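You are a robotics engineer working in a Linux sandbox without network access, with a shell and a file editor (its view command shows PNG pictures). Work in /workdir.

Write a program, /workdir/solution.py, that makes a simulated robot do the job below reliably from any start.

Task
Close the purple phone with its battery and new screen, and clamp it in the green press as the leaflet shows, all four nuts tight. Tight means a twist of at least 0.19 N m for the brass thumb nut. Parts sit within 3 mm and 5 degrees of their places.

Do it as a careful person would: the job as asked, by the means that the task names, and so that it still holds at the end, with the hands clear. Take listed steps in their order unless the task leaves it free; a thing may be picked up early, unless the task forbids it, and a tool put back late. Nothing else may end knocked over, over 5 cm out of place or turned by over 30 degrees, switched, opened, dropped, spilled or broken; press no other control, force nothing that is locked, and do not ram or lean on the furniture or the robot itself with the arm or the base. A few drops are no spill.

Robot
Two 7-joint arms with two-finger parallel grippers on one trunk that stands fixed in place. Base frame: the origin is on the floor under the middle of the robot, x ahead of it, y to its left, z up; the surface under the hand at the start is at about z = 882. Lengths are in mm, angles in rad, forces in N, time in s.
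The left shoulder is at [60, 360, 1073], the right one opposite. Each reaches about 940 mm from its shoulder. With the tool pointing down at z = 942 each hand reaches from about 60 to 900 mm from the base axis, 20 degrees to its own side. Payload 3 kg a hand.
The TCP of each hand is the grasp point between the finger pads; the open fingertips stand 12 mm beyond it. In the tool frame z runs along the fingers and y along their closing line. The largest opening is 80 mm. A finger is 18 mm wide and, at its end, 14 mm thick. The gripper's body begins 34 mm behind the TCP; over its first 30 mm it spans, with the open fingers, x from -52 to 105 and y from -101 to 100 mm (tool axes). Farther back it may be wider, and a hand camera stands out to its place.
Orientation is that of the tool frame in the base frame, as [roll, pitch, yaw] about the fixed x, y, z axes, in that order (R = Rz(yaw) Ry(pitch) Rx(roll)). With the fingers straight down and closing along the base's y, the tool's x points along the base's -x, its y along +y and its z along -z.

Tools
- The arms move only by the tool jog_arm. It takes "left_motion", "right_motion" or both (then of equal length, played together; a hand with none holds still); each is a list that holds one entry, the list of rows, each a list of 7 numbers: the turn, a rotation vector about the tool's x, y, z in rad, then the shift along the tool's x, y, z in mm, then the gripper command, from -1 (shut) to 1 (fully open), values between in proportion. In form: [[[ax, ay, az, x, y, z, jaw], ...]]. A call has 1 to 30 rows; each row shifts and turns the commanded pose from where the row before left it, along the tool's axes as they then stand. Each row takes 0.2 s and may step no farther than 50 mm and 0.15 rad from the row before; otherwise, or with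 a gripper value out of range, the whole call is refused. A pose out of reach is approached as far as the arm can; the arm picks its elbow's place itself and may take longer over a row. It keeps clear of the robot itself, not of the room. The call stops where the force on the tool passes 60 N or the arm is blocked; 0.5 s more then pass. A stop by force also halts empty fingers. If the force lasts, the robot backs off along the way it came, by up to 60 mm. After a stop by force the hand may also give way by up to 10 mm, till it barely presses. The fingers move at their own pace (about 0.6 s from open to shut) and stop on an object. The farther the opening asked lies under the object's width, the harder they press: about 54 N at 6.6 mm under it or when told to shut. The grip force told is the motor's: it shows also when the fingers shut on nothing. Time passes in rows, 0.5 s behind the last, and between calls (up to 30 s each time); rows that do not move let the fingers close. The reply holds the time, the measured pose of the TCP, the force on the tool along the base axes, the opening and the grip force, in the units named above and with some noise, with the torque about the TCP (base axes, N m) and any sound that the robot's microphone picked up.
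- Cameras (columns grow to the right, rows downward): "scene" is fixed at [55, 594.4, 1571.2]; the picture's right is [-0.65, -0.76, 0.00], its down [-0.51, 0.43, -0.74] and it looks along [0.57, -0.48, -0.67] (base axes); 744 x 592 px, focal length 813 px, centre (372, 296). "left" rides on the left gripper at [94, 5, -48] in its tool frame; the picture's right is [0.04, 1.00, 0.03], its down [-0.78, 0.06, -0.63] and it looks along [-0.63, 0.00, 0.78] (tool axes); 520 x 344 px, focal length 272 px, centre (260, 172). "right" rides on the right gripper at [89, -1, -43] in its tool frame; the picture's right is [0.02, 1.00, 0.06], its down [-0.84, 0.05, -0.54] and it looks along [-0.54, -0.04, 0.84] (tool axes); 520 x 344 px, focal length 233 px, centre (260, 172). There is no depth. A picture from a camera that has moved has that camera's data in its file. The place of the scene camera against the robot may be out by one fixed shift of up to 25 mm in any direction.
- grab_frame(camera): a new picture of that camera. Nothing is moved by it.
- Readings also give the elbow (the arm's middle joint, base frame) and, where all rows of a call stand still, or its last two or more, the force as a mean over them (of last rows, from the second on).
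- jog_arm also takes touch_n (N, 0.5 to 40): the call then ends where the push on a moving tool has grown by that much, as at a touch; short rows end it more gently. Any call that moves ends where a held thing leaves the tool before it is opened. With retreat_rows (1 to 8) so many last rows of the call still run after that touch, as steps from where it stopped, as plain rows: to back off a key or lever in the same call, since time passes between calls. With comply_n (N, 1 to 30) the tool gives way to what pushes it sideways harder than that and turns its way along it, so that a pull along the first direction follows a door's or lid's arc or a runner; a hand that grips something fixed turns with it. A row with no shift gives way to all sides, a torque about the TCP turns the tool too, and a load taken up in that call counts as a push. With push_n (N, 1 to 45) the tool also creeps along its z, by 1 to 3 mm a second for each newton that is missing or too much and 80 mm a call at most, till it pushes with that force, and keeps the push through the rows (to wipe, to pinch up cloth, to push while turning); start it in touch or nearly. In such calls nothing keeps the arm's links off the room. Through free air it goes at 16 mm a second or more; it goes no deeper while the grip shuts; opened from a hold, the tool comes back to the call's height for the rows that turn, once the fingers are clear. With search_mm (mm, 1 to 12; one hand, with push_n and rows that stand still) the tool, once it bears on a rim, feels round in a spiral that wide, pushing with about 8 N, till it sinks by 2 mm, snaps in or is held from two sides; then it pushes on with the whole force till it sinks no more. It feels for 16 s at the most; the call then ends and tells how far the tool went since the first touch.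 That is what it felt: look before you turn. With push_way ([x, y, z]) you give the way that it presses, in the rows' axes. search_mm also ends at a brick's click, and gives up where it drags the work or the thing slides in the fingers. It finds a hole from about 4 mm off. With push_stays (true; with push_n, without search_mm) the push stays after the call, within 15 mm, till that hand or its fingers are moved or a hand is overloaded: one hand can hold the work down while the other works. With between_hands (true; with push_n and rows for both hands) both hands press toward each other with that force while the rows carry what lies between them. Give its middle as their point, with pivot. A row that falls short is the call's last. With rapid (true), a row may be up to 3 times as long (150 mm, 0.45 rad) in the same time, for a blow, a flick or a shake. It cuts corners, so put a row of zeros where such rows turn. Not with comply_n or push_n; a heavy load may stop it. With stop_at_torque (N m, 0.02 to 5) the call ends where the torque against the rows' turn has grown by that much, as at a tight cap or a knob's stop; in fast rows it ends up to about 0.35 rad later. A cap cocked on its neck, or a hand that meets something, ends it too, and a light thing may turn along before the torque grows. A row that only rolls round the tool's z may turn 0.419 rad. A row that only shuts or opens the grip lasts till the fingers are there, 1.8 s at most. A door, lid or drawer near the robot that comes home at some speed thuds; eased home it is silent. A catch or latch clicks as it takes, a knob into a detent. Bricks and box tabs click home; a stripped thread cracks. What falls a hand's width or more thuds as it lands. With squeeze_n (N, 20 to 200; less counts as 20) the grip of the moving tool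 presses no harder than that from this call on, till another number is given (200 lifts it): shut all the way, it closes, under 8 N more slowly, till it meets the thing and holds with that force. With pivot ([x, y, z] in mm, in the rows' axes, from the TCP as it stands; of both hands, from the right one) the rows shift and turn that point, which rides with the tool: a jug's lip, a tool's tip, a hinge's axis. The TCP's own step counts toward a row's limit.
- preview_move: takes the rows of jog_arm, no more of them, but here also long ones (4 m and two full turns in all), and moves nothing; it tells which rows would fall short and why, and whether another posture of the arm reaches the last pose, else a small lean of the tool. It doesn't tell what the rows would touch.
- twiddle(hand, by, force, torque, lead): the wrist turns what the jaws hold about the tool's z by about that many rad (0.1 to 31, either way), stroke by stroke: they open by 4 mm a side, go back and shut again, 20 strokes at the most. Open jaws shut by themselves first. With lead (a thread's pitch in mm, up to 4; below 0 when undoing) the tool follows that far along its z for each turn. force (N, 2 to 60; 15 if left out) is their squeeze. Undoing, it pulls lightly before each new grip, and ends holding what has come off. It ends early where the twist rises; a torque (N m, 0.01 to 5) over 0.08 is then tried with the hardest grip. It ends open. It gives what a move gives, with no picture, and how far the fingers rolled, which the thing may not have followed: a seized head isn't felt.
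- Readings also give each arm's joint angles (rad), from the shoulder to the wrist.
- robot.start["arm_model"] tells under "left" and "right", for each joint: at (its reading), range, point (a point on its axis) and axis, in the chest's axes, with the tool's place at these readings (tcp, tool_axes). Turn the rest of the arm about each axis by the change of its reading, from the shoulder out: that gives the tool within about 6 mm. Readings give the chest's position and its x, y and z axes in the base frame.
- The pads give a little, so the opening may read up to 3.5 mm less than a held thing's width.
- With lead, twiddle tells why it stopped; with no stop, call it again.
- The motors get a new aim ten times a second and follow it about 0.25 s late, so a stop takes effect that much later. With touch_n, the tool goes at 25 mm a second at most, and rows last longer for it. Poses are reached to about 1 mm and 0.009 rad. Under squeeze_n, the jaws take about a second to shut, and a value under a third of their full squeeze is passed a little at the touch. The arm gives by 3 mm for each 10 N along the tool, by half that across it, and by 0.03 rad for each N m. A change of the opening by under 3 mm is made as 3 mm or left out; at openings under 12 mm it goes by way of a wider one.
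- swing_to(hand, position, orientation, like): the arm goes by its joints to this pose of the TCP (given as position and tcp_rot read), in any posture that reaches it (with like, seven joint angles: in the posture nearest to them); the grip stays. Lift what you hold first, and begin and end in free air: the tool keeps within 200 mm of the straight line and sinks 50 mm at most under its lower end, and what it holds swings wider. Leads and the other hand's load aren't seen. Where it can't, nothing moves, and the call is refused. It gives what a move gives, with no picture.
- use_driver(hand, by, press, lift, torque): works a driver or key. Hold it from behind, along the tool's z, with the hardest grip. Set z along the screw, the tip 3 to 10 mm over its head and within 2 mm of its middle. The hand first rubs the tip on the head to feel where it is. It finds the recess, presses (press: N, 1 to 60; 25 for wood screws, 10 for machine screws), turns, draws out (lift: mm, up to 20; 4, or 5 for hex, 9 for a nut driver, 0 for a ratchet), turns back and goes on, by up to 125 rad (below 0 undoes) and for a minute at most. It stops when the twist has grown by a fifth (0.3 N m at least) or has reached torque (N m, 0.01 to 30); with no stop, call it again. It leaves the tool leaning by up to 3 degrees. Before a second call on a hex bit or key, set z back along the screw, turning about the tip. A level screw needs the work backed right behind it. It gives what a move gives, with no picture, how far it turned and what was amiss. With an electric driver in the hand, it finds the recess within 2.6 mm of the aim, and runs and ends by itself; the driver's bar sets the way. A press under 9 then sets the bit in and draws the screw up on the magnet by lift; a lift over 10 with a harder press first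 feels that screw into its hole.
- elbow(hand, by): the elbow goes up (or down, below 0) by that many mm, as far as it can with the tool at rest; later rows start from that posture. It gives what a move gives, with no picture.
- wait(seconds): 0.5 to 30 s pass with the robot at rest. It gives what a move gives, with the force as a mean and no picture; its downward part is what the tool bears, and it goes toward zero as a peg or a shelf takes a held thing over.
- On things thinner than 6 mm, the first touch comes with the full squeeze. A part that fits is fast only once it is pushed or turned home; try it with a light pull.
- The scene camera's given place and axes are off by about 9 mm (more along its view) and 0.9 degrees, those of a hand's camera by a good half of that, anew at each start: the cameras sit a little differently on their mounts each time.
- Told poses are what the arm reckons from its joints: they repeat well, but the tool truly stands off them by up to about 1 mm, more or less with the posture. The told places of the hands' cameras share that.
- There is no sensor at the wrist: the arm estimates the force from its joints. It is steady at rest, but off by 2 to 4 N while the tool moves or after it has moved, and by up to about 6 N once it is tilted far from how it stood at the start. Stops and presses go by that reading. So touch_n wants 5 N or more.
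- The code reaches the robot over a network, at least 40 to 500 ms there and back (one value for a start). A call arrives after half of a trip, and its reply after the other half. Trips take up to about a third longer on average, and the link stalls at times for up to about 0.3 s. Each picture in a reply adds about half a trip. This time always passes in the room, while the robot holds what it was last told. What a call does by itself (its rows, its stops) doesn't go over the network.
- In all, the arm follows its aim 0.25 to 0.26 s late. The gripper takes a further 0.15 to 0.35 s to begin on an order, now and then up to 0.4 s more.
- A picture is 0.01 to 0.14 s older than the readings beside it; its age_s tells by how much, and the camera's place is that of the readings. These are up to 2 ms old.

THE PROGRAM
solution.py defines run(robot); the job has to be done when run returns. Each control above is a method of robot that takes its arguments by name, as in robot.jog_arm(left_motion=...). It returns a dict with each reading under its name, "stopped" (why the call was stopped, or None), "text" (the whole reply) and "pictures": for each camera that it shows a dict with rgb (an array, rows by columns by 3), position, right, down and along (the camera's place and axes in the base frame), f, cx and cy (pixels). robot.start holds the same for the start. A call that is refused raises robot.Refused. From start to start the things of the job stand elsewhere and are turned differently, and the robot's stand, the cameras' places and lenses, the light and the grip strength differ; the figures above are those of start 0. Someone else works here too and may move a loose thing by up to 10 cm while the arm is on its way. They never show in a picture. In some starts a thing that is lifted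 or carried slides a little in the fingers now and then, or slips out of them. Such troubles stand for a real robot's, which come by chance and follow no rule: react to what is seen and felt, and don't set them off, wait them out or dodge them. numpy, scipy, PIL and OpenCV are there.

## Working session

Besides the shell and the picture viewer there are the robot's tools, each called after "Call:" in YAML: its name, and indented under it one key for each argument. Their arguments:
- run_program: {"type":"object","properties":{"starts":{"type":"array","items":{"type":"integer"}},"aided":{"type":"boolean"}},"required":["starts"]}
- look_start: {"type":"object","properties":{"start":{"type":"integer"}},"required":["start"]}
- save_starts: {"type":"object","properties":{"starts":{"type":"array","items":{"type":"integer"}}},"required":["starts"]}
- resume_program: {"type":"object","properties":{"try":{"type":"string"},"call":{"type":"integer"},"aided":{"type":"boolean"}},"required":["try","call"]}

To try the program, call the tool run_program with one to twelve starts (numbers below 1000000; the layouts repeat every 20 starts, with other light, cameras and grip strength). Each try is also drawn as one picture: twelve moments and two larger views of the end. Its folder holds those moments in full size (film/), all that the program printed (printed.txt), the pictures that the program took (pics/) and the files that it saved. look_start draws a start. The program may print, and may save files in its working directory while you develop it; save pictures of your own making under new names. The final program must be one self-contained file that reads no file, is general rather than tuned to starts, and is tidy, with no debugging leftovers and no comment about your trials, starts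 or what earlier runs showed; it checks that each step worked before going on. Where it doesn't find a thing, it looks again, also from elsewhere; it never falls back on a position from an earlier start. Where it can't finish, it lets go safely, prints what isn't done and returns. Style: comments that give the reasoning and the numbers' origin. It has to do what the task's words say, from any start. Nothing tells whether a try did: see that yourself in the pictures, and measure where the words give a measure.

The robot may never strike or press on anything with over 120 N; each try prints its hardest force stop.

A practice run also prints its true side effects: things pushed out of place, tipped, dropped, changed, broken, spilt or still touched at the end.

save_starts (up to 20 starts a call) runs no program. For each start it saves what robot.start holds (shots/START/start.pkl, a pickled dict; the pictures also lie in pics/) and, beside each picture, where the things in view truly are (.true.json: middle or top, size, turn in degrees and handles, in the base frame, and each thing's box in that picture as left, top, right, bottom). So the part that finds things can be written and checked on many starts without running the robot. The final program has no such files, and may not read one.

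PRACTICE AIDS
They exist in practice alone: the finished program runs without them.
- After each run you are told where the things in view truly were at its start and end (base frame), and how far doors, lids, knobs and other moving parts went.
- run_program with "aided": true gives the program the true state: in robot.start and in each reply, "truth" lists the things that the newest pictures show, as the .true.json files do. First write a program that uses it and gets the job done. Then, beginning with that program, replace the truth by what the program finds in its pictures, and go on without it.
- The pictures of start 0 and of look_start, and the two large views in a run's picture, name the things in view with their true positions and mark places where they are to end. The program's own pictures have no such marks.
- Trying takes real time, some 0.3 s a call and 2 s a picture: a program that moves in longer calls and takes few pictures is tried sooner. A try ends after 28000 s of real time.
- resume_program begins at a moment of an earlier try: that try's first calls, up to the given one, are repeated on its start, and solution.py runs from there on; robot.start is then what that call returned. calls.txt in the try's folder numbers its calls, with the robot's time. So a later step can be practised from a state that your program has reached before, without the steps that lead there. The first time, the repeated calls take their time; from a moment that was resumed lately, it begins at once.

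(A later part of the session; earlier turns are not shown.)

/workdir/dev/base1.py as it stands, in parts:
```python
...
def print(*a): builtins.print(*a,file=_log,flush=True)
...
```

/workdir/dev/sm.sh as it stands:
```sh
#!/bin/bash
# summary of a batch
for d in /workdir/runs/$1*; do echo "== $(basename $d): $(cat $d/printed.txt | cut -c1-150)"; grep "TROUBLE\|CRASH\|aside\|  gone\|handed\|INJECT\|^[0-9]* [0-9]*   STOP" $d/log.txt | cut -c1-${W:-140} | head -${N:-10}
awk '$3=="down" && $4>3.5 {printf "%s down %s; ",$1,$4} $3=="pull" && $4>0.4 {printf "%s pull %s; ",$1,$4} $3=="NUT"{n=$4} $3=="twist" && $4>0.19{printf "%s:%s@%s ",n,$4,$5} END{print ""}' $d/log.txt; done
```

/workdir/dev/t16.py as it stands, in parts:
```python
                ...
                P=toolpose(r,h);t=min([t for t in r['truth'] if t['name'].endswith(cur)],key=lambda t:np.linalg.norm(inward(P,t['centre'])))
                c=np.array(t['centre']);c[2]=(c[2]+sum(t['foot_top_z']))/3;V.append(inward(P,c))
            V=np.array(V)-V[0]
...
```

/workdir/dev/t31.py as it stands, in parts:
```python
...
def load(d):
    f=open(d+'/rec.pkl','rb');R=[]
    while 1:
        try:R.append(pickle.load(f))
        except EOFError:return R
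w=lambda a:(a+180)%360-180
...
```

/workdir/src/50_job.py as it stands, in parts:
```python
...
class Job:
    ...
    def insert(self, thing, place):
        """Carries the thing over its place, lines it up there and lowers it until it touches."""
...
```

```bash
cd /workdir && N=20 bash dev/sm.sh 038; awk '{n=$1; sub(/^\./,"",n)} n+0>=225 && n+0<=330' runs/038_start156/log.txt | grep -v "^\." | cut -c1-170 | head -50; python dev/t31.py 038_start156 | cut -c1-120
```

```text
== 038_start156: The phone is closed and clamped, all four nuts are tight.
212 323   STOP stopped in row 10 (right hand): the held thing left the tool; the commanded pose is now the measured one
212 323 TROUBLE the right arm did not get where it was sent (stopped in row 10 (right hand): the held thing left the tool; the commanded pos
239 379   aside <409.2 -80.3 910.0 h13.7 t37.2> 8.14 TRUE 512 254 889 h104 t0
254 401   aside <409.0 -79.9 909.3 h13.7 t37.2> 3.46 TRUE 404 -81 889 h48 t53
521 916 TROUBLE a nut is not to be seen on its stud
0:0.22@4.62 0:0.23@4.63 0:0.23@4.65 0:0.28@4.66 0:0.27@4.67 0:0.32@4.69 1:0.20@4.56 1:0.26@4.59 1:0.29@4.60 1:0.27@4.61 1:0.33@4.62 3:0.27@4.66 0:0.33@4.70 1:0.25@4.63 1:0.33@4.65 2:0.21@4.61 2:0.26@4.63 2:0.25@4.65 2:0.28@4.67 2:0.39@4.68 3:0.23@4.67 3:0.27@4.68 3:0.31@4.70 3:0.30@4.71 3:0.28@4.72 3:0.40@4.73 
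231 359   grasp <418.9 295.5 907.8 h96.8 t0.0> clear 2.03 room 76.58 merit -14.41
233 363   lies [0.9, 0.76, 0.56] <417.7 300.7 905.0 h180.0 t49.8> TRUE 418 295 881 h-122 t129
234 366   short 0.67 [-0.1 -0.3 -0.7 -1.8 4.7 4.4] [0.0 -0.1 3.2]
235 367   gripped 25.00 27.51 39.10
239 379   aside <409.2 -80.3 910.0 h13.7 t37.2> 8.14 TRUE 512 254 889 h104 t0
243 384   press 0.90 [-0.1 0.1 0.0 -0.0 -0.0 0.6] <340.5 150.3 884.1 h13.7 t0.2> TRUE 341 150 884 h14 t0
243 384 ADD nut
247 387   grasp <404.9 -81.4 916.5 h14.0 t0.0> clear 8.33 room 227.51 merit -24.55
249 390   lies [0.91, 0.97, 0.98] <411.7 -79.6 908.7 h12.1 t88.1> TRUE 404 -81 891 h104 t90
250 392   short 0.09 [-0.5 0.2 -0.1 -0.3 -2.2 2.9] [-0.7 0.8 0.2]
251 394   gripped 25.00 27.51 39.30
254 401   aside <409.0 -79.9 909.3 h13.7 t37.2> 3.46 TRUE 404 -81 889 h48 t53
258 406   press 0.88 [0.1 0.0 0.0 0.0 -0.0 0.3] <340.6 150.3 884.1 h13.7 t0.2> TRUE 341 150 884 h14 t0
258 406 ADD nut
260 408   grasp <413.6 -78.8 910.4 h13.7 t0.0> clear 2.24 room 216.70 merit 7.24
262 410   lies [0.92, 0.95] <413.2 -78.8 895.6 h13.7 t0.0> TRUE 412 -79 897 h36 t0
263 413   short 0.42 [-0.5 0.0 -0.4 2.9 -4.9 -2.1] [-1.5 1.6 -0.3]
264 414   gripped 25.40 27.51 39.10
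268 424   held 0.81 [0.0 0.0 0.7 -0.0 -0.0 0.0] 25.40 39.30 TRUE 262 176 977 h-82 t1
268 424   press 0.77 [-0.2 -0.0 0.0 0.0 0.0 0.6] <340.4 150.3 884.1 h13.8 t0.2> TRUE 341 150 884 h14 t0
270 426   held 0.76 [-0.0 0.1 0.0 -0.0 -0.0 0.0] 25.40 39.00 TRUE 261 175 948 h-82 t1
270 426   press 0.63 [-0.1 -0.0 0.0 0.0 0.0 0.6] <340.3 150.3 884.1 h13.8 t0.2> TRUE 341 150 884 h14 t0
270 426   off [0.00 0.00] [-0.1 0.0 -0.1 0.7 0.7 -0.5]
271 428   down -0.13 [-0.2 0.3 0.1 0.7 0.7 -0.5] [-0.9 -1.9 3.6] 25.40
273 433   pull -0.00 [1.5 0.8 -4.2]
278 438   press 0.90 [0.2 -0.2 0.0 0.0 0.0 0.4] <340.6 150.2 884.1 h13.8 t0.2> TRUE 341 150 884 h14 t0
278 438 ADD nut
280 440   grasp <524.9 206.0 904.0 h20.0 t0.0> clear 4.65 room 47.69 merit 9.55
282 443   lies [0.92, 0.97] <524.5 206.2 888.7 h0.0 t0.0> TRUE 524 206 889 h104 t0
283 445   short -0.20 [0.3 -0.2 0.2 -0.1 1.1 -2.4] [0.1 0.6 0.6]
284 447   gripped 26.90 27.51 38.90
288 456   held 0.85 [-0.0 -0.0 0.4 0.0 -0.0 -0.0] 26.90 39.10 TRUE 421 126 976 h-36 t1
288 456   press 0.88 [-0.2 -0.1 -0.0 0.0 0.0 -0.8] <340.4 150.0 884.1 h13.8 t0.2> TRUE 341 150 884 h14 t0
290 458   held 0.77 [-0.0 -0.3 0.2 0.0 -0.0 0.0] 26.90 39.10 TRUE 421 127 948 h-36 t0
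290 458   press 0.92 [-0.2 -0.0 0.0 0.0 -0.0 1.1] <340.2 149.9 884.1 h13.8 t0.2> TRUE 341 150 884 h14 t0
290 458   off [0.00 0.00] [0.5 0.1 0.1 -0.2 1.2 4.8]
291 460   down -0.30 [0.3 0.2 0.3 -0.2 1.2 4.8] [-1.0 -1.1 3.1] 25.40
293 465   pull 0.00 [0.0 1.2 -4.8]
298 471   press 0.80 [0.4 0.0 0.0 -0.0 0.0 1.2] <340.5 150.0 884.1 h13.9 t0.2> TRUE 341 150 884 h14 t0
298 471 ADD nut
302 479   grasp <513.1 254.0 902.6 h0.0 t0.0> clear 10.37 room 44.33 merit 9.76
304 481   lies [0.88, 0.94] <512.5 253.9 888.3 h0.0 t0.0> TRUE 512 254 889 h104 t0
305 483   short -0.00 [0.3 -0.5 0.0 -1.6 2.0 0.4] [1.7 1.2 -0.2]
306 485   gripped 25.40 27.51 38.90
309 491   held 0.81 [-0.0 -0.4 -2.3 0.0 -0.0 0.0] 25.40 38.60 TRUE 281 90 975 h159 t0
309 491   press 0.85 [0.1 -0.1 -0.0 -0.0 0.0 1.0] <340.6 150.0 884.1 h14.0 t0.2> TRUE 341 150 884 h14 t0
311 493   held 0.72 [-0.0 -0.1 -0.3 0.0 -0.0 -0.0] 25.40 38.60 TRUE 281 90 948 h159 t0
311 493   press 0.80 [0.1 -0.0 -0.0 -0.0 0.0 1.5] <340.8 150.0 884.1 h14.1 t0.2> TRUE 341 150 884 h14 t0
311 493   off [0.00 0.00] [-0.1 0.1 0.2 5.2 1.2 2.8]
312 495   down -0.86 [0.0 0.5 0.9 3.2 1.2 2.8] [3.1 0.6 0.7] 25.40
038_start156 39.3
(0, 0) 528 S tw 0.12 g0.33 [-4, -4, 2, -7, -10] rel 9 pl 0 [ 1.  2. 13.] dz -0.3
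(0, 0) 533 S tw 0.07 g0.33 [-10, -12, -3, -14, -10] rel 7 pl 0 [ 1.  2. 12.] dz -0.3
(0, 0) 538 S tw 0.12 g0.30 [-10, -7, 8, -5, -4] rel 7 pl 0 [ 0.  0. 13.] dz -0.4
(0, 0) 543 S tw 0.14 g0.28 [-4, 1, -2, -15, -16] rel 7 pl 0 [-0.  2. 12.] dz -0.6
(0, 0) 548 S tw 0.18 g0.25 [-16, -8, 8, -7, -10] rel 7 pl 0 [ 1.  0. 12.] dz -0.5
(0, 0) 553 S tw 0.22 g0.23 [-10, 0, 12, -15, -10] rel 8 pl 0 [ 2.  1. 11.] dz -0.5
(0, 0) 627 S tw 0.19 g0.27 [4, 10, 4, -19, -15] rel 5 pl 1 [ 2.  1. 12.] dz -0.5
(0, 0) 632 S tw 0.35 g0.23 [-15, -5, 10, -17, -25] rel 4 pl 0 [-0.  0. 12.] dz -0.4
(0, 0) 637 S tw 0.37 g0.15 [-25, -7, 21, -10, -16] rel 3 pl 1 [ 0.  1. 12.] dz -0.2
(0, 0) 642 S tw 0.38 g0.24 [-16, -7, 25, -5, -13] rel 5 pl 0 [ 0.  2. 14.] dz -0.1
(0, 0) 647 S tw 0.31 g0.21 [-13, -1, 27, -1, -4] rel 4 pl 1 [ 2.  2. 12.] dz -0.1
(0, 0) 652 S tw 0.38 g0.22 [-4, 7, 21, -19, -17] rel 3 pl 1 [ 0.  2. 12.] dz -0.1
(0, 1) 488 S tw 0.17 g0.26 [-4, 3, 3, -17, -14] rel 4 pl 0 [-0.  2. 13.] dz -0.5
(0, 1) 493 S tw 0.15 g0.31 [-14, -12, 11, -8, -4] rel 5 pl 0 [-0.  0. 14.] dz -0.5
(0, 1) 498 S tw 0.29 g0.27 [-4, 2, 15, -11, -14] rel 4 pl 1 [ 0.  1. 13.] dz -0.4
(0, 1) 503 S tw 0.29 g0.15 [-14, 5, 15, -14, -14] rel 4 pl 1 [ 0.  2. 12.] dz -0.1
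(0, 1) 508 S tw 0.36 g0.23 [-14, -4, 27, 0, -9] rel 3 pl 1 [-0.  1. 13.] dz -0.3
(0, 1) 513 S tw 0.33 g0.15 [-9, 9, 19, -14, -14] rel 3 pl 2 [-2. -3. 13.] dz -0.3
(0, 1) 575 S tw 0.19 g0.15 [-7, 12, 12, -13, -7] rel 5 pl 1 [ 0.  1. 12.] dz -0.5
(0, 1) 580 S tw 0.38 g0.20 [-7, 6, 15, -18, -23] rel 3 pl 2 [ 0.  2. 13.] dz -0.6
(1, 0) 452 S tw 0.19 g0.20 [-5, 8, 12, -10, -7] rel 33 pl 0 [ 1.  0. 14.] dz -0.4
(1, 0) 457 S tw 0.20 g0.24 [-7, 2, 14, -9, -6] rel 7 pl 0 [-1.  1. 13.] dz -0.3
(1, 0) 462 S tw 0.24 g0.19 [-6, 8, 21, -2, -3] rel 7 pl 0 [ 0.  0. 14.] dz -0.3
(1, 0) 467 S tw 0.28 g0.29 [-3, 1, 17, -11, -11] rel 5 pl 0 [ 2.  1. 14.] dz -0.3
(1, 0) 472 S tw 0.28 g0.26 [-11, -4, 13, -14, -15] rel 7 pl -1 [ 1.  0. 14.] dz -0.2
(1, 0) 477 S tw 0.35 g0.20 [-15, -2, 13, -19, -22] rel 4 pl 0 [ 1.  2. 14.] dz -0.1
(1, 0) 564 S tw 0.38 g0.27 [-14, -8, 23, -10, -15] rel 4 pl 0 [ 0.  1. 14.] dz -0.4
(1, 1) 591 S tw 0.22 g0.25 [-7, 1, 12, -9, -10] rel 9 pl -1 [-0. -0. 15.] dz -0.4
(1, 1) 596 S tw 0.29 g0.15 [-10, 14, 14, -12, -15] rel 5 pl 0 [ 0.  1. 15.] dz -0.1
(1, 1) 601 S tw 0.17 g0.29 [-15, -11, 9, -9, -8] rel 7 pl 0 [ 0.  0. 14.] dz 0.0
(1, 1) 606 S tw 0.21 g0.29 [-8, -4, 15, -10, -6] rel 5 pl 0 [ 1.  1. 15.] dz -0.1
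(1, 1) 611 S tw 0.29 g0.27 [-6, 0, 14, -14, -15] rel 6 pl 0 [ 1.  1. 15.] dz 0.0
(1, 1) 616 S tw 0.38 g0.31 [-15, -13, 33, -6, -5] rel 5 pl 0 [ 0.  0. 15.] dz 0.0
```

```bash
cd /workdir && awk '{n=$1; sub(/^\./,"",n)} n+0>=514 && n+0<=530' runs/038_start156/log.txt | cut -c1-190; cat > dev/t43.py <<'E'
import sys;sys.path.insert(0,'dev')
from t31 import *
R=load('runs/'+sys.argv[1]);last=None
for n,(name,k,r) in enumerate(R):
    if name=='grab_frame' and n>int(sys.argv[2]):
        T=r.get('truth') or []
        print(n,' | '.join('%s %s'%(w,' '.join('%g,%g,%g/y%g/t%g'%(*t['centre'],t['yaw'],t['tilt']) if w in('press','plate') else '%g'%t['centre'][2] for t in sorted(T,key=lambda t:t.get('centre',[0])[0]) if t['name'].endswith(w))) for w in ('press','plate','spacer','nut')))
E
python dev/t43.py 038_start156 325
```

```text
.514 902   stroke 0.08 4.62 False <415.2 121.3 952.6 h-170.1 t3.1> [-3.1 -3.1 12.1] 2.23 25.40 TRUE 418 122 939 h124 t0
515 903   twist 0.33 4.62 TRUE 418 122 939 h124 t0
516 904 NUT 2
.517 905   go right <415.2 121.3 988.1 h-170.9 t2.6> [0.8 -0.6 0.7] [3.8 0.9 -6.1]
.518 911   go right <326.7 148.0 1019.8 h11.2 t0.0> [-0.3 -0.1 0.4] [-0.2 -1.9 -2.5]
.519 911   caught pressure plate 0.50 [-0.0 0.0 0.0 -0.0 0.0 -0.0]
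.520 916   go right <275.3 94.1 987.6 h-173.1 t0.2> [0.1 0.3 -1.3] [4.5 0.1 -2.6]
521 916   nut 0.09 [-0.2 2.3 0.0] <275.2 96.4 936.6 h-173.1 t0.2> TRUE 276 105 937 h-62 t0
521 916 TROUBLE a nut is not to be seen on its stud
521 916 NUT 3
.522 922   go right <326.7 148.0 1019.8 h11.2 t0.0> [0.4 0.5 0.0] [0.8 0.1 -5.5]
.523 922   caught pressure plate 0.65 [5.5 5.0 -0.0 -0.2 -0.1 -75.6]
.524 928   go right <408.0 207.1 988.2 h-138.6 t0.2> [0.2 -0.3 0.9] [-2.6 -5.0 4.3]
525 928   nut 0.72 [-2.5 -2.7 -0.0] <405.5 204.5 937.2 h-138.6 t0.2> TRUE 408 207 939 h121 t0
.528 934   STOP stopped in row 4 (right hand): the torque grew by the amount asked; the commanded pose is now the measured one
.528 934   stroke 1.15 4.57 True <404.7 204.0 952.4 h-141.3 t0.9> [-0.7 0.3 0.6] 2.55 26.50 TRUE 409 207 939 h117 t0
.529 935   stroke 0.08 4.58 False <404.5 204.2 952.2 h-145.6 t1.6> [1.1 2.5 12.6] 2.48 26.50 TRUE 409 207 939 h113 t0
.530 937   twist 0.09 4.58 TRUE 409 207 939 h112 t0
329 press 340,150,914/y14/t0 | plate 340,150,939/y-167/t0 | spacer 934 934 934 934 | nut 948 948 984 948
331 press 340,150,914/y14/t0 | plate 340,150,939/y-167/t0 | spacer 934 934 934 934 | nut 948 948 956 948
339 press 340,151,914/y13/t0 | plate 340,151,939/y-167/t0 | spacer 934 934 934 934 | nut 948 948 948 948
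343 press 340,151,914/y13/t0 | plate 340,151,939/y-167/t0 | spacer 934 934 934 934 | nut 948 948 948 948
345 press 340,151,914/y13/t0 | plate 340,151,939/y-167/t0 | spacer 934 934 934 934 | nut 948 948 948 948
368 press 340,151,914/y13/t0 | plate 339,151,940/y-167/t2 | spacer 932 933 937 937 | nut 944 948 948 948
370 press 340,151,914/y13/t0 | plate 339,151,940/y-167/t2 | spacer 932 933 937 937 | nut 944 948 948 948
393 press 341,151,914/y12/t0 | plate 340,151,939/y-168/t1 | spacer 933 934 935 935 | nut 944 948 948 946
395 press 341,151,914/y12/t0 | plate 340,151,939/y-168/t1 | spacer 933 934 935 935 | nut 944 948 948 946
422 press 341,151,914/y12/t0 | plate 340,151,939/y-168/t1 | spacer 933 933 936 935 | nut 944 944 948 946
424 press 341,151,914/y12/t0 | plate 340,151,939/y-168/t1 | spacer 933 933 936 935 | nut 944 944 948 946
447 press 341,152,914/y11/t0 | plate 340,152,939/y-170/t1 | spacer 933 933 935 935 | nut 944 944 946 946
449 press 341,152,914/y11/t0 | plate 340,152,939/y-170/t1 | spacer 933 933 935 935 | nut 944 944 946 946
483 press 340,152,914/y11/t0 | plate 339,152,939/y-169/t1 | spacer 932 933 935 935 | nut 944 944 946 946
485 press 340,152,914/y11/t0 | plate 339,152,939/y-169/t1 | spacer 932 933 935 935 | nut 944 944 946 946
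519 press 342,156,914/y7/t0 | plate 341,156,939/y-174/t1 | spacer 932 933 935 935 | nut 944 944 946 946
521 press 342,156,914/y7/t0 | plate 341,156,939/y-174/t1 | spacer 932 933 935 935 | nut 944 944 946 946
523 press 342,156,914/y7/t0 | plate 341,156,939/y-174/t1 | spacer 932 933 935 935 | nut 944 944 946 946
525 press 342,156,914/y7/t0 | plate 341,156,939/y-174/t1 | spacer 932 933 935 935 | nut 944 944 946 946
559 press 342,156,914/y6/t0 | plate 341,155,939/y-174/t1 | spacer 932 933 935 935 | nut 944 944 946 946
561 press 342,156,914/y6/t0 | plate 341,155,939/y-174/t1 | spacer 932 933 935 935 | nut 944 944 946 946
570 press 342,156,914/y6/t0 | plate 341,155,939/y-174/t1 | spacer 932 933 935 935 | nut 943 944 946 946
572 press 342,156,914/y6/t0 | plate 341,155,939/y-174/t1 | spacer 932 933 935 935 | nut 943 944 946 946
586 press 343,158,914/y4/t0 | plate 342,157,939/y-177/t1 | spacer 932 933 935 935 | nut 944 944 946 946
588 press 343,158,914/y4/t0 | plate 342,157,939/y-177/t1 | spacer 932 933 935 935 | nut 944 944 946 946
622 press 343,157,914/y4/t0 | plate 342,157,939/y-176/t1 | spacer 932 932 935 935 | nut 944 944 946 946
624 press 343,157,914/y4/t0 | plate 342,157,939/y-176/t1 | spacer 932 932 935 935 | nut 944 944 946 946
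```

```bash
cd /workdir && cat > dev/t44.py <<'E'
import sys;sys.path.insert(0,'dev')
from t31 import *
for run in sys.argv[1:]:
    R=load('runs/'+run);print(run)
    L=[l.split() for l in open(f'runs/{run}/log.txt') if ' inspect ' in l]
    for l in L[:6]+[[len(R)-1]]:
        n=int(l[0]);T=R[n][2].get('truth') or []
        P=[t for t in T if t['name'].endswith('press')]
        if not P: continue
        p=P[0];a=np.radians(p['yaw']);M=np.array([[np.cos(a),np.sin(a)],[-np.sin(a),np.cos(a)]]);o=[]
        for t in T:
            if 'yaw' in t and t is not p and np.linalg.norm(np.subtract(t['centre'],p['centre'])[:2])<20:
                o.append('%s %s z%g-%g y%d t%g'%(t['name'].split()[-1],(M@np.subtract(t['centre'],p['centre'])[:2]).round(),t['foot_top_z'][0]-p['foot_top_z'][0],t['foot_top_z'][1]-p['foot_top_z'][0],w(t['yaw']-p['yaw']),t['tilt']))
        print(' ',n,p['size'],' | '.join(o))
E
python dev/t44.py 037_start156 037_start213 037_start205; grep -n "  down\|inspect\|ADD" runs/037_start156/log.txt | head -24 | cut -c1-150; grep "stroke" runs/038_start156/log.txt | sed -n 1,26p | cut -c1-150
```

```text
037_start156
  52 [175.0, 112.0, 59.0] pad [ 1. -0.] z14-20 y0 t0
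  70 [175.0, 112.0, 59.0] pad [ 1. -0.] z14-20 y0 t0 | phone [ 1. -0.] z20-28 y0 t0
  86 [175.0, 112.0, 59.0] pad [0. 0.] z14-20 y0 t0 | phone [0. 0.] z20-28 y0 t0 | battery [9. 2.] z26-30 y0 t0
  102 [175.0, 112.0, 59.0] pad [0. 0.] z14-20 y0 t0 | phone [0. 0.] z20-28 y0 t0 | battery [9. 2.] z26-30 y0 t0 | screen [0. 1.] z30-32 y0 t0
  118 [175.0, 112.0, 59.0] pad [0. 0.] z14-20 y0 t0 | phone [0. 0.] z20-28 y0 t0 | battery [9. 2.] z26-30 y0 t0 | screen [0. 1.] z30-32 y0 t0 | pad [0. 1.] z32-38 y0 t0
  134 [175.0, 112.0, 59.0] pad [0. 0.] z14-20 y0 t0 | phone [0. 0.] z20-28 y0 t0 | battery [9. 2.] z26-30 y0 t0 | screen [0. 1.] z30-32 y0 t0 | pad [0. 1.] z32-38 y0 t0 | plate [-1.  0.] z38-72 y-180 t0
  305 [175.0, 112.0, 59.0] pad [0. 0.] z14-20 y0 t0 | phone [0. 0.] z20-28 y0 t0 | battery [8. 1.] z26-30 y0 t0 | screen [0. 0.] z30-32 y0 t0 | pad [0. 1.] z32-38 y0 t0 | plate [0. 0.] z38-72 y179 t0
037_start213
  52 [171.0, 109.0, 58.0] pad [0. 0.] z14-20 y0 t0
  68 [171.0, 109.0, 58.0] pad [0. 0.] z14-20 y0 t0 | phone [-0.  1.] z20-28 y0 t0
  84 [171.0, 109.0, 58.0] pad [0. 0.] z14-20 y0 t0 | phone [-0.  1.] z20-28 y0 t0 | battery [9. 0.] z23-29 y0 t3
  100 [171.0, 109.0, 58.0] pad [0. 0.] z14-20 y0 t0 | phone [-0.  1.] z20-28 y0 t0 | battery [9. 0.] z23-29 y0 t3 | screen [0. 0.] z28-33 y0 t1
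  116 [171.0, 109.0, 58.0] pad [0. 0.] z14-20 y0 t0 | phone [-0.  1.] z20-28 y0 t0 | battery [9. 0.] z23-29 y0 t3 | screen [0. 0.] z28-33 y0 t1 | pad [0. 0.] z30-39 y0 t1
  132 [171.0, 109.0, 58.0] pad [0. 0.] z14-20 y0 t0 | phone [-0.  1.] z20-28 y0 t0 | battery [9. 0.] z23-29 y0 t3 | screen [0. 0.] z28-33 y0 t1 | pad [0. 0.] z30-38 y0 t1 | plate [0. 0.] z35-72 y-180 t1
  490 [171.0, 109.0, 58.0] pad [0. 0.] z14-20 y0 t0 | phone [0. 0.] z19-28 y-1 t0 | battery [10.  0.] z23-27 y-1 t0 | screen [0. 0.] z27-30 y0 t0 | pad [0. 0.] z29-36 y-1 t0 | plate [0. 0.] z35-69 y179 t0
037_start205
  52 [172.0, 110.0, 58.0] pad [0. 0.] z13-19 y0 t0
  70 [172.0, 110.0, 58.0] pad [0. 0.] z13-19 y0 t0 | phone [0. 0.] z19-27 y0 t0
  86 [172.0, 110.0, 58.0] pad [0. 0.] z13-19 y0 t0 | phone [0. 0.] z19-27 y0 t0 | battery [10. -0.] z22-26 y0 t0
  102 [172.0, 110.0, 58.0] pad [0. 0.] z13-19 y0 t0 | phone [0. 0.] z19-27 y0 t0 | battery [10. -0.] z22-26 y0 t0 | screen [0. 0.] z27-29 y0 t0
  118 [172.0, 110.0, 58.0] pad [0. 0.] z13-19 y0 t0 | phone [0. 0.] z19-27 y0 t0 | battery [10. -0.] z22-26 y0 t0 | screen [0. 0.] z27-29 y0 t0 | pad [0. 0.] z29-35 y0 t0
  134 [172.0, 110.0, 58.0] pad [0. 0.] z13-19 y0 t0 | phone [0. 0.] z19-27 y0 t0 | battery [10. -0.] z22-26 y0 t0 | screen [0. 0.] z27-29 y0 t0 | pad [0. 0.] z29-35 y0 t0 | plate [0. 0.] z35-68 y0 t0
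  531 [172.0, 110.0, 58.0] pad [0. 0.] z13-19 y1 t0 | phone [ 0. -1.] z19-27 y0 t0 | battery [10. -0.] z22-26 y1 t0 | screen [0. 0.] z27-29 y1 t0 | pad [-1. -0.] z29-35 y0 t0 | plate [-1. -0.] z35-68 y0 t0
77:36 49 ADD pad
94:48 72   down 0.51 [-0.2 0.2 -0.5 -0.6 -4.0 -2.5] [-0.5 1.6 4.0] 58.90
98:52 77   inspect 0.98 [0.98 1.00] [0.3 0.2 0.5 -0.3 12.7 0.7] TRUE 341 151 898 h14 t0
99:52 77 ADD phone
117:66 96   down 0.05 [-0.4 0.7 -0.0 1.8 -1.2 -2.2] [-1.6 -0.4 5.1] 58.50
121:70 100   inspect 0.86 [0.86 0.99] [0.4 0.2 0.3 -2.2 0.7 0.6] TRUE 341 151 904 h14 t0
122:70 100 ADD battery
141:82 119   down 1.25 [-0.0 0.4 -1.2 0.0 1.4 5.5] [-0.9 -0.5 4.7] 48.80
145:86 123   inspect 0.99 [0.97 1.00] [-1.3 0.7 2.9 -5.7 3.6 4.3] TRUE 349 154 910 h14 t0
146:86 123 ADD screen
163:98 141   down 2.10 [-0.1 0.5 -2.1 2.0 2.0 2.8] [-1.3 1.4 -0.5] 58.10
167:102 145   inspect 0.83 [0.68 1.00] [0.8 0.5 1.4 -2.9 -5.1 1.0] TRUE 341 151 914 h14 t0
168:102 145 ADD pad
184:114 165   down 1.97 [-0.6 0.5 -2.0 -0.4 -1.0 3.7] [-1.6 -0.8 7.5] 58.50
188:118 170   inspect 0.98 [0.98 1.00] [0.2 0.7 2.2 -0.3 5.7 -3.5] TRUE 341 151 916 h14 t0
189:118 170 ADD pressure plate
206:130 192   down 2.38 [-0.1 -0.5 -2.4 2.5 2.3 5.7] [0.5 0.6 -3.3] 19.90
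210:134 196   inspect 0.99 [0.94 0.93] [-0.4 -0.4 2.0 -1.2 -0.5 -3.4] TRUE 340 150 922 h-166 t0
211:134 196 ADD spacer
233:148 224   down 2.62 [-0.3 0.5 -2.6 1.4 0.5 0.3] [-1.2 0.3 1.7] 17.60
237:152 228   inspect 0.97 [0.74 0.94] [0.8 0.7 1.3 0.0 -0.0 0.0] TRUE 261 175 930 h171 t0
238:152 228 ADD spacer
260:166 252   down -0.31 [-0.4 0.3 0.3 -5.2 -1.3 2.6] [0.3 1.8 4.2] 18.70
264:170 256   inspect 0.93 [0.75 0.77] [0.6 0.4 1.2 -0.0 -0.0 -0.0] TRUE 420 126 930 h-79 t0
.272 432   stroke 5.03 0.80 False <261.3 173.8 957.0 h-32.2 t0.2> [0.7 -1.3 3.8] -1.82 25.40 TRUE 261 174 941 h-10 t0
.292 464   stroke 5.02 0.80 False <420.3 126.5 956.6 h-48.3 t0.4> [-2.7 -0.6 4.4] -1.80 25.40 TRUE 421 126 941 h18 t0
.313 499   stroke 5.03 0.80 False <280.5 90.1 959.2 h117.2 t0.2> [1.4 -2.5 1.5] -3.23 25.40 TRUE 280 91 941 h-131 t0
.333 532   stroke 5.02 0.80 False <399.4 209.5 956.6 h144.2 t0.1> [-3.2 1.2 3.1] -3.25 25.40 TRUE 400 209 941 h-12 t0
.348 564   stroke 4.59 1.53 False <260.2 175.8 956.7 h-26.6 t0.2> [0.9 1.5 -0.2] -1.83 25.40 TRUE 261 176 940 h86 t0
.352 574   stroke 4.72 2.28 False <259.9 176.5 955.4 h-27.0 t0.2> [-3.4 1.3 0.1] -1.83 25.40 TRUE 261 176 939 h175 t0
.356 583   stroke 4.70 3.03 False <260.4 176.7 954.6 h-26.7 t0.4> [0.1 1.4 0.8] -1.84 25.40 TRUE 261 177 939 h-94 t0
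.360 592   stroke 4.70 3.78 False <260.5 176.0 952.6 h-26.2 t0.3> [-0.8 1.1 0.0] -1.82 25.40 TRUE 261 176 938 h-4 t0
.364 602   stroke 4.73 4.53 False <260.4 176.8 951.8 h-27.3 t0.2> [-2.9 1.6 0.2] -1.84 25.40 TRUE 261 177 937 h85 t0
.373 620   stroke 4.70 1.55 False <419.9 126.0 957.3 h-48.9 t0.2> [-0.8 1.6 2.5] -1.87 25.40 TRUE 420 126 940 h109 t0
.377 630   stroke 4.70 2.30 False <419.3 126.2 956.0 h-47.8 t0.3> [-1.0 0.2 0.2] -1.86 25.40 TRUE 420 126 940 h-159 t0
.381 641   stroke 4.72 3.05 False <419.2 125.6 954.8 h-48.1 t0.2> [-1.9 2.2 -0.3] -1.86 26.90 TRUE 420 125 939 h168 t0
.385 652   stroke 4.72 3.80 False <419.2 124.8 954.2 h-48.6 t0.2> [-2.0 -0.1 3.1] -1.87 26.10 TRUE 420 124 939 h161 t0
.389 664   stroke 4.70 4.55 False <419.3 125.0 952.6 h-48.6 t0.1> [-3.4 1.5 0.3] -1.87 25.40 TRUE 420 125 939 h153 t0
.398 682   stroke 4.25 1.48 False <279.4 94.0 955.8 h-37.6 t0.2> [-0.5 0.1 -0.1] -1.80 25.40 TRUE 280 94 940 h-15 t0
.402 691   stroke 4.71 2.23 False <279.2 94.0 954.8 h-37.9 t0.2> [-0.9 1.0 -0.9] -1.81 25.40 TRUE 280 94 940 h74 t0
.406 701   stroke 4.71 2.98 False <279.1 94.0 954.3 h-38.1 t0.0> [-4.7 1.7 -0.2] -1.81 25.40 TRUE 280 94 939 h164 t0
.410 710   stroke 4.70 3.73 False <279.3 94.1 953.4 h-37.7 t0.1> [-1.1 1.2 -0.5] -1.80 25.40 TRUE 280 94 938 h-105 t0
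.414 719   stroke 4.71 4.48 False <279.4 94.1 952.6 h-37.7 t0.1> [-0.7 0.7 0.0] -1.80 25.40 TRUE 280 94 937 h-15 t0
.418 726   stroke 0.77 4.60 False <279.5 94.0 952.2 h-171.9 t0.5> [-0.3 1.0 0.6] 2.13 25.40 TRUE 280 94 937 h-59 t0
.427 748   stroke 4.81 1.57 False <401.3 209.1 957.3 h-43.5 t0.1> [-2.8 1.2 0.9] -1.83 25.40 TRUE 402 209 940 h68 t0
.431 757   stroke 4.70 2.31 False <401.7 208.7 956.7 h-42.4 t0.3> [-0.1 0.5 -0.2] -1.81 25.40 TRUE 402 209 939 h161 t0
.435 769   stroke 4.72 3.06 False <402.2 208.0 954.5 h-42.6 t0.2> [-1.1 0.5 0.7] -1.81 27.30 TRUE 403 208 939 h139 t0
.439 780   stroke 4.71 3.81 False <402.4 208.1 953.3 h-42.8 t0.3> [0.1 1.0 0.5] -1.81 27.30 TRUE 403 208 939 h133 t0
.443 791   stroke 4.72 4.57 False <401.8 208.5 951.8 h-42.7 t0.2> [-1.9 0.7 1.5] -1.81 26.90 TRUE 403 208 939 h125 t0
.452 813   stroke 1.15 4.61 True <261.1 180.8 952.4 h-145.5 t0.6> [-1.0 0.9 0.1] 2.39 25.70 TRUE 262 181 937 h62 t0
```

```bash
cd /workdir && cat > dev/t45.py <<'E'
import sys,re;sys.path.insert(0,'dev')
from t31 import *
for d in sorted(sum((glob.glob('runs/'+p+'*') for p in sys.argv[1:]),[])):
    if not os.path.exists(d+'/log.txt') or not os.path.exists(d+'/rec.pkl'): continue
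    log=open(d+'/log.txt').read()
    if 'ADD battery' not in log or 'ADD screen' not in log: continue
    seg=log[log.rindex('ADD battery'):log.index('ADD screen')].split('\n');R=load(d)
    ins=[l for l in seg if ' inspect ' in l];dn=[l for l in seg if ' down ' in l]
    if not ins or not dn: continue
    o=[]
    for n in (int(dn[-1].split()[0]),int(ins[-1].split()[0]),None):
        for m in ([n] if n else range(len(R)-1,0,-1)):
            T=R[m][2].get('truth') or [];P=[t for t in T if t['name'].endswith('phone')];B=[t for t in T if t['name'].endswith('battery')]
            if P and B: break
        if not(P and B): o.append('-');continue
        p,t=P[0],B[0];a=np.radians(p['yaw']);M=np.array([[np.cos(a),np.sin(a)],[-np.sin(a),np.cos(a)]])
        o.append('%5.1f %4.1f z%g-%g y%2d t%g'%(*(M@np.subtract(t['centre'],p['centre'])[:2]),t['foot_top_z'][0]-p['foot_top_z'][0],t['foot_top_z'][1]-p['foot_top_z'][0],w(t['yaw']-p['yaw']),t['tilt']))
    print(d[5:],' | '.join(o),'| dn',dn[-1].split()[3],'ins',re.findall(r'\[[^]]*\]',ins[-1])[-1])
E
python dev/t45.py 01[3-9] 02 03
```

```text
013_start101   9.0  0.7 z7-11 y 1 t0 |  10.0  0.5 z3-9 y 0 t3 |  11.0  0.8 z3-8 y 0 t0 | dn 0.18 ins [-0.4 1.1 1.6 48.3 3.6 12.2]
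013_start103  10.1 -1.5 z6-10 y 0 t0 |  10.0 -0.5 z3-7 y 0 t0 |  10.0  0.3 z3-7 y 0 t0 | dn 0.19 ins [0.3 -0.3 0.1 -6.0 4.6 0.6]
013_start104  10.0  0.1 z7-10 y 0 t0 |  10.0  0.1 z3-6 y 0 t0 |  10.0 -0.1 z3-6 y 0 t0 | dn 0.11 ins [-0.2 -0.5 0.9 -3.8 11.6 -5.0]
013_start105  11.0 -0.2 z7-12 y 0 t1 |  10.0 -0.3 z3-7 y 0 t0 |  10.0  0.7 z3-7 y-1 t0 | dn 0.49 ins [-0.3 -0.6 -0.2 -12.0 27.0 -11.7]
013_start108  10.2  0.1 z7-11 y 1 t1 |   9.2  0.2 z3-6 y 1 t0 |   9.2  0.2 z3-6 y 1 t0 | dn 0.03 ins [-0.1 -0.4 -0.3 -9.7 22.1 -9.7]
013_start109  10.2  0.5 z7-11 y 0 t0 |  10.2  0.3 z3-7 y-1 t0 |  10.2  0.5 z3-7 y 0 t0 | dn 0.39 ins [0.4 -0.2 0.3 4.1 2.0 4.7]
013_start111   8.0 -0.6 z7-12 y 1 t0 |   8.0 -0.6 z3-9 y 1 t3 |   9.4 -0.3 z4-9 y 0 t2 | dn 0.25 ins [-0.9 0.1 1.4 -2.4 41.8 6.9]
013_start113   9.0  0.2 z6-13 y 1 t3 |  10.0  0.2 z3-9 y 1 t3 |  10.0  0.0 z4-8 y 0 t1 | dn 0.59 ins [0.1 -0.2 0.7 53.9 11.4 6.1]
013_start116  10.4  0.5 z7-12 y 0 t0 |  10.4  0.5 z3-7 y 0 t0 |  10.4  0.7 z3-7 y 1 t0 | dn 0.34 ins [-0.1 0.0 0.2 -4.9 3.9 -6.8]
013_start118  10.2 -0.3 z7-11 y 0 t0 |  10.0 -1.3 z3-6 y 0 t0 |  10.2 -0.3 z3-6 y 0 t0 | dn 0.20 ins [0.2 -1.3 -0.5 -29.1 52.9 -9.9]
013_start119  10.0  0.5 z7-12 y 0 t1 |  11.0  0.4 z3-7 y 0 t0 |  11.0 -0.6 z3-7 y 0 t0 | dn 0.44 ins [0.5 -0.5 -0.2 -13.5 13.7 1.8]
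014_start102  10.3 -1.9 z6-10 y 0 t1 |  10.3 -1.9 z3-9 y-1 t3 |  10.0  0.1 z3-6 y 0 t0 | dn -0.38 ins [-0.3 -1.0 1.7 -38.1 4.0 -1.3]
014_start109   9.5 -0.7 z7-11 y 1 t0 |   9.5 -0.7 z3-10 y 1 t3 |  10.4 -0.5 z3-7 y 0 t0 | dn -0.12 ins [0.1 0.1 1.3 -1.8 40.8 5.1]
014_start118  10.2 -0.3 z7-11 y 0 t0 |  10.2 -0.3 z3-6 y-1 t0 |  10.2 -0.3 z3-6 y-1 t0 | dn -0.32 ins [0.7 -0.4 -0.0 -5.7 8.8 -8.8]
016_start108  11.4  0.8 z7-11 y 1 t0 |  11.2 -0.1 z3-9 y 1 t3 |  10.2  0.1 z2-6 y 0 t0 | dn 0.79 ins [1.5 -0.4 1.4 -7.6 -29.5 3.7]
016_start118  10.4  0.7 z7-11 y 0 t1 |  10.2 -0.3 z3-6 y 0 t0 |  10.2 -0.1 z3-6 y 0 t0 | dn 0.03 ins [0.8 0.6 -0.0 -6.3 8.4 6.7]
016_start129  10.4 -0.5 z6-10 y 0 t0 |  10.4 -0.5 z3-7 y 0 t0 |  10.2  0.5 z3-7 y 0 t0 | dn -0.08 ins [0.4 -0.4 0.4 -4.7 7.1 1.0]
018_start122  10.2 -0.9 z5-9 y 0 t0 |   9.2 -1.0 z3-7 y 0 t0 |  10.0  0.1 z3-7 y 0 t0 | dn -0.88 ins [-0.2 -0.7 0.6 -2.7 2.8 -2.4]
018_start129   9.2  0.2 z6-12 y 1 t2 |   9.2  0.2 z3-7 y 0 t0 |   9.2  0.2 z3-7 y 0 t0 | dn 0.28 ins [0.2 0.1 0.1 1.2 0.2 2.2]
019_start120  10.2 -0.3 z7-12 y 0 t1 |  10.2 -0.3 z3-7 y 0 t0 |  11.2  0.3 z3-7 y 0 t0 | dn 0.91 ins [0.2 -0.4 0.5 -3.7 8.6 6.2]
019_start122  10.2 -0.9 z6-11 y 0 t1 |  10.0  0.1 z3-7 y 0 t0 |  10.0  0.2 z3-6 y 0 t0 | dn -0.50 ins [-0.3 -0.0 0.2 1.3 0.3 -0.8]
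019_start126  10.0  0.3 z8-13 y 0 t1 |  11.0 -0.6 z3-7 y 0 t0 |  10.0 -0.5 z3-7 y-1 t0 | dn 0.78 ins [0.4 -0.7 0.2 -6.8 9.7 2.8]
019_start127  12.0  0.3 z8-13 y 0 t1 |  11.1 -0.8 z3-10 y 0 t3 |  10.2 -0.3 z4-9 y 0 t1 | dn 0.58 ins [1.0 -0.2 2.0 -5.8 -33.1 9.5]
019_start129   9.2  0.2 z7-11 y 0 t0 |  10.4 -0.5 z3-7 y 0 t0 |  10.4 -0.1 z3-7 y 0 t0 | dn 0.02 ins [0.4 -0.6 0.5 -4.3 8.3 -1.9]
019_start130  10.0  0.8 z6-10 y 0 t0 |  10.0 -0.2 z3-6 y 0 t0 |  10.0  0.8 z2-6 y 0 t0 | dn 0.79 ins [-0.9 0.0 1.2 -2.7 8.1 2.1]
019_start132   9.2 -0.4 z7-11 y 0 t0 |  10.2 -0.2 z3-6 y 0 t0 |  10.2 -0.2 z3-6 y 0 t0 | dn 0.16 ins [1.3 0.4 -0.2 -4.5 8.7 1.7]
019_start134  10.2  0.1 z5-13 y 0 t3 |  10.2  0.1 z3-7 y 0 t0 |   9.0 -0.6 z3-7 y 0 t0 | dn 0.45 ins [0.4 -0.6 -0.1 2.5 2.0 -6.7]
019_start135   9.5  0.1 z8-12 y 1 t0 |  10.4  0.4 z3-6 y 1 t0 |   9.4 -0.7 z3-6 y 1 t0 | dn 0.75 ins [-0.0 -0.3 0.4 -3.4 6.7 5.9]
019_start137  10.2  0.5 z7-12 y 1 t0 |  11.4 -0.2 z3-7 y 0 t0 |  11.4 -0.1 z3-7 y 0 t0 | dn 0.36 ins [0.5 -0.2 -0.0 -6.1 3.0 1.6]
023_start123   9.0  0.5 z7-11 y 0 t0 |  10.0  0.5 z3-7 y-1 t0 |  10.0 -0.3 z3-6 y 0 t0 | dn 0.02 ins [-0.3 0.1 0.7 -1.6 6.8 -7.7]
023_start125  10.0 -0.3 z7-11 y 0 t0 |  10.0  0.7 z3-7 y 0 t0 |  10.2  0.5 z3-7 y 0 t0 | dn -0.43 ins [-0.6 0.2 1.2 -0.3 5.5 5.3]
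023_start131  10.0 -0.7 z8-12 y 0 t0 |  10.0 -0.7 z3-6 y 0 t0 |  10.0  0.0 z3-7 y 0 t0 | dn 1.04 ins [0.4 -0.3 -0.1 -0.4 -2.4 -0.2]
023_start133   9.0  1.2 z6-13 y 0 t4 |   9.0  0.2 z3-9 y 0 t3 |  10.0  0.2 z3-6 y 0 t0 | dn 1.88 ins [-0.4 -0.0 2.0 -2.5 45.4 -9.5]
023_start135   8.9 -1.2 z7-12 y 0 t1 |   8.9 -1.2 z3-9 y 0 t3 |   9.2 -0.5 z3-6 y 0 t0 | dn 1.38 ins [-0.9 -0.3 2.0 -3.3 48.0 1.9]
023_start139  10.0 -0.5 z7-11 y 0 t0 |  10.0  0.5 z3-7 y 0 t0 |  11.0 -0.6 z3-7 y 0 t0 | dn 0.10 ins [0.1 -0.0 0.0 -5.0 -0.6 0.8]
023_start149  10.4 -0.5 z7-12 y 0 t0 |  10.2  0.5 z3-7 y 0 t0 |  10.2  0.5 z3-7 y 0 t0 | dn 0.28 ins [0.7 0.1 0.1 0.9 1.0 -3.6]
024_start125  10.0  0.7 z8-12 y 0 t0 |  11.0 -0.2 z3-7 y 0 t0 |  10.0  0.2 z3-7 y 0 t0 | dn 0.73 ins [-0.0 -0.5 1.5 -1.5 9.8 0.1]
024_start135   8.5 -0.2 z7-11 y 1 t0 |   8.5 -0.2 z3-9 y 1 t3 |   9.4  1.0 z3-6 y 0 t0 | dn 0.94 ins [-0.7 -0.0 1.7 -5.5 48.2 0.7]
024_start142  10.0  0.1 z5-9 y 0 t0 |  10.0  0.1 z3-7 y 0 t0 |  11.0  0.3 z3-6 y 0 t0 | dn -1.28 ins [0.6 -0.1 0.1 -2.5 1.2 2.4]
024_start147  11.1 -0.8 z8-12 y 0 t0 |  10.0  0.1 z3-7 y 0 t0 |  10.0  0.2 z3-7 y-1 t0 | dn 0.20 ins [0.3 0.6 0.1 -5.7 -0.1 -0.9]
024_start155   8.9 -1.2 z8-11 y 0 t0 |   9.2  1.0 z3-6 y 0 t0 |  10.3 -0.2 z3-6 y 0 t0 | dn 0.53 ins [0.5 0.1 -0.1 -3.9 5.2 -3.2]
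024_start157   9.2  0.1 z8-13 y 0 t0 |  10.2  0.3 z3-7 y 0 t0 |  10.2  0.5 z3-7 y 0 t0 | dn 0.47 ins [0.7 0.2 0.1 -3.9 -3.6 3.7]
025_start140   9.2 -0.1 z7-11 y 0 t0 |  10.2 -0.3 z3-7 y 0 t0 |  10.4  0.9 z3-7 y 0 t0 | dn -0.09 ins [1.2 0.0 -0.1 -2.7 4.0 1.5]
025_start141   9.0  0.5 z8-12 y 0 t0 |  11.0 -0.6 z3-6 y-1 t0 |  10.0 -0.2 z3-8 y 0 t0 | dn 1.52 ins [0.7 -0.9 0.1 -1.1 1.0 -6.2]
025_start144  10.0  0.1 z7-11 y 0 t0 |   9.1  0.2 z3-6 y 1 t0 |  11.0 -1.0 z3-6 y 0 t0 | dn 0.38 ins [-0.3 0.0 0.4 -7.7 6.1 8.3]
025_start146  11.0 -0.8 z8-12 y 0 t0 |  11.0 -0.8 z3-10 y 0 t3 |  10.0 -0.5 z3-7 y 0 t0 | dn 1.04 ins [0.2 -0.1 3.0 -6.4 -25.4 6.7]
025_start148  11.0 -1.1 z6-11 y 1 t0 |   9.8 -1.9 z3-9 y 0 t3 |  10.2  0.1 z2-6 y 0 t0 | dn 0.55 ins [1.0 -0.7 1.4 -33.2 3.3 10.1]
025_start150   9.0 -0.2 z7-12 y 1 t1 |   9.0 -0.2 z5-9 y 1 t0 |   8.9  1.1 z6-10 y 0 t0 | dn 0.75 ins [-1.1 0.0 2.6 -9.2 6.5 10.0]
025_start154  10.2  0.1 z7-11 y 0 t1 |  10.2  0.1 z3-10 y 1 t3 |  10.0 -0.6 z3-7 y 0 t0 | dn 0.41 ins [1.1 1.0 0.8 23.5 5.2 3.4]
025_start156  10.4  0.5 z6-11 y 0 t1 |  11.2 -0.7 z3-7 y 0 t0 |  10.8 -0.3 z3-7 y 0 t0 | dn 0.48 ins [0.3 -0.2 -0.1 -2.5 4.9 -6.1]
025_start158   8.2  0.1 z7-11 y 0 t0 |   8.2  0.1 z3-9 y-1 t3 |   8.2  0.1 z3-9 y-1 t3 | dn 0.19 ins [-0.6 -0.3 1.3 -5.1 41.7 -8.5]
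026_start135   8.2  0.6 z7-12 y 0 t1 |   8.2  0.6 z3-9 y 0 t3 |   9.8  0.4 z3-6 y 0 t0 | dn 0.60 ins [-1.2 0.1 1.6 -2.4 46.9 5.8]
026_start150  10.0  0.8 z6-10 y 0 t0 |  10.0  0.8 z3-9 y 1 t3 |  10.0  0.5 z2-6 y 0 t0 | dn 0.66 ins [0.7 0.6 0.8 24.2 3.1 3.7]
026_start152  10.2 -0.2 z6-10 y 0 t1 |  10.2 -0.2 z3-9 y 0 t3 |  10.2  0.1 z3-6 y 0 t0 | dn -0.19 ins [1.5 0.1 1.8 -6.9 -28.9 1.8]
026_start156   9.2 -0.2 z7-13 y 0 t1 |   9.2 -0.2 z3-10 y 0 t3 |  11.1  0.8 z3-7 y 0 t0 | dn 1.05 ins [-0.3 -0.4 1.0 -3.2 42.8 -8.6]
028_start203  10.0 -0.5 z6-11 y 0 t0 |  11.0  0.6 z3-6 y 0 t0 |  11.0  0.3 z3-6 y 0 t0 | dn 0.23 ins [0.6 0.4 -0.1 -5.5 2.4 -1.9]
028_start208  10.2 -0.1 z6-10 y 0 t0 |  10.2 -0.1 z3-6 y 0 t0 |   9.2  0.2 z2-6 y 0 t0 | dn 0.50 ins [0.7 0.0 0.2 -2.1 -0.0 -2.0]
035_start213  11.0  0.2 z7-11 y 0 t0 |  11.0  0.2 z3-7 y 1 t0 |   9.5  0.3 z4-8 y 0 t0 | dn 0.56 ins [0.9 0.2 0.3 -3.6 3.9 3.1]
035_start215   9.5  0.1 z6-11 y 1 t1 |   9.5  0.1 z3-6 y 0 t0 |   9.8 -0.9 z3-6 y 0 t0 | dn 0.10 ins [0.4 0.9 -0.1 -4.7 2.7 2.3]
037_start156   8.5  1.0 z7-13 y 0 t1 |   8.7  1.9 z6-10 y 0 t0 |   8.5  1.0 z6-10 y 0 t0 | dn 1.25 ins [-1.3 0.7 2.9 -5.7 3.6 4.3]
037_start205  10.0 -0.3 z7-11 y 0 t0 |  10.0 -0.3 z3-7 y 0 t0 |  10.0  0.8 z3-7 y 1 t0 | dn 0.43 ins [0.9 -0.5 -0.2 -5.5 -1.0 2.3]
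037_start213   8.0 -0.9 z7-13 y 0 t2 |   9.0 -0.8 z3-9 y 0 t3 |  10.0  0.4 z4-8 y 0 t0 | dn 0.39 ins [-0.7 -0.0 1.6 -7.2 48.2 0.3]
037_start215   9.5  0.1 z7-11 y 1 t0 |  10.8 -0.5 z3-6 y 0 t0 |   8.9 -0.6 z3-6 y 0 t0 | dn 0.69 ins [0.8 -0.9 -0.1 -3.6 3.7 -1.3]
038_start156   8.5  1.0 z7-13 y 0 t1 |   8.7  1.9 z6-10 y 0 t0 |   9.0  1.8 z6-10 y 0 t1 | dn 1.25 ins [-1.3 0.7 2.9 -5.7 3.6 4.3]
```

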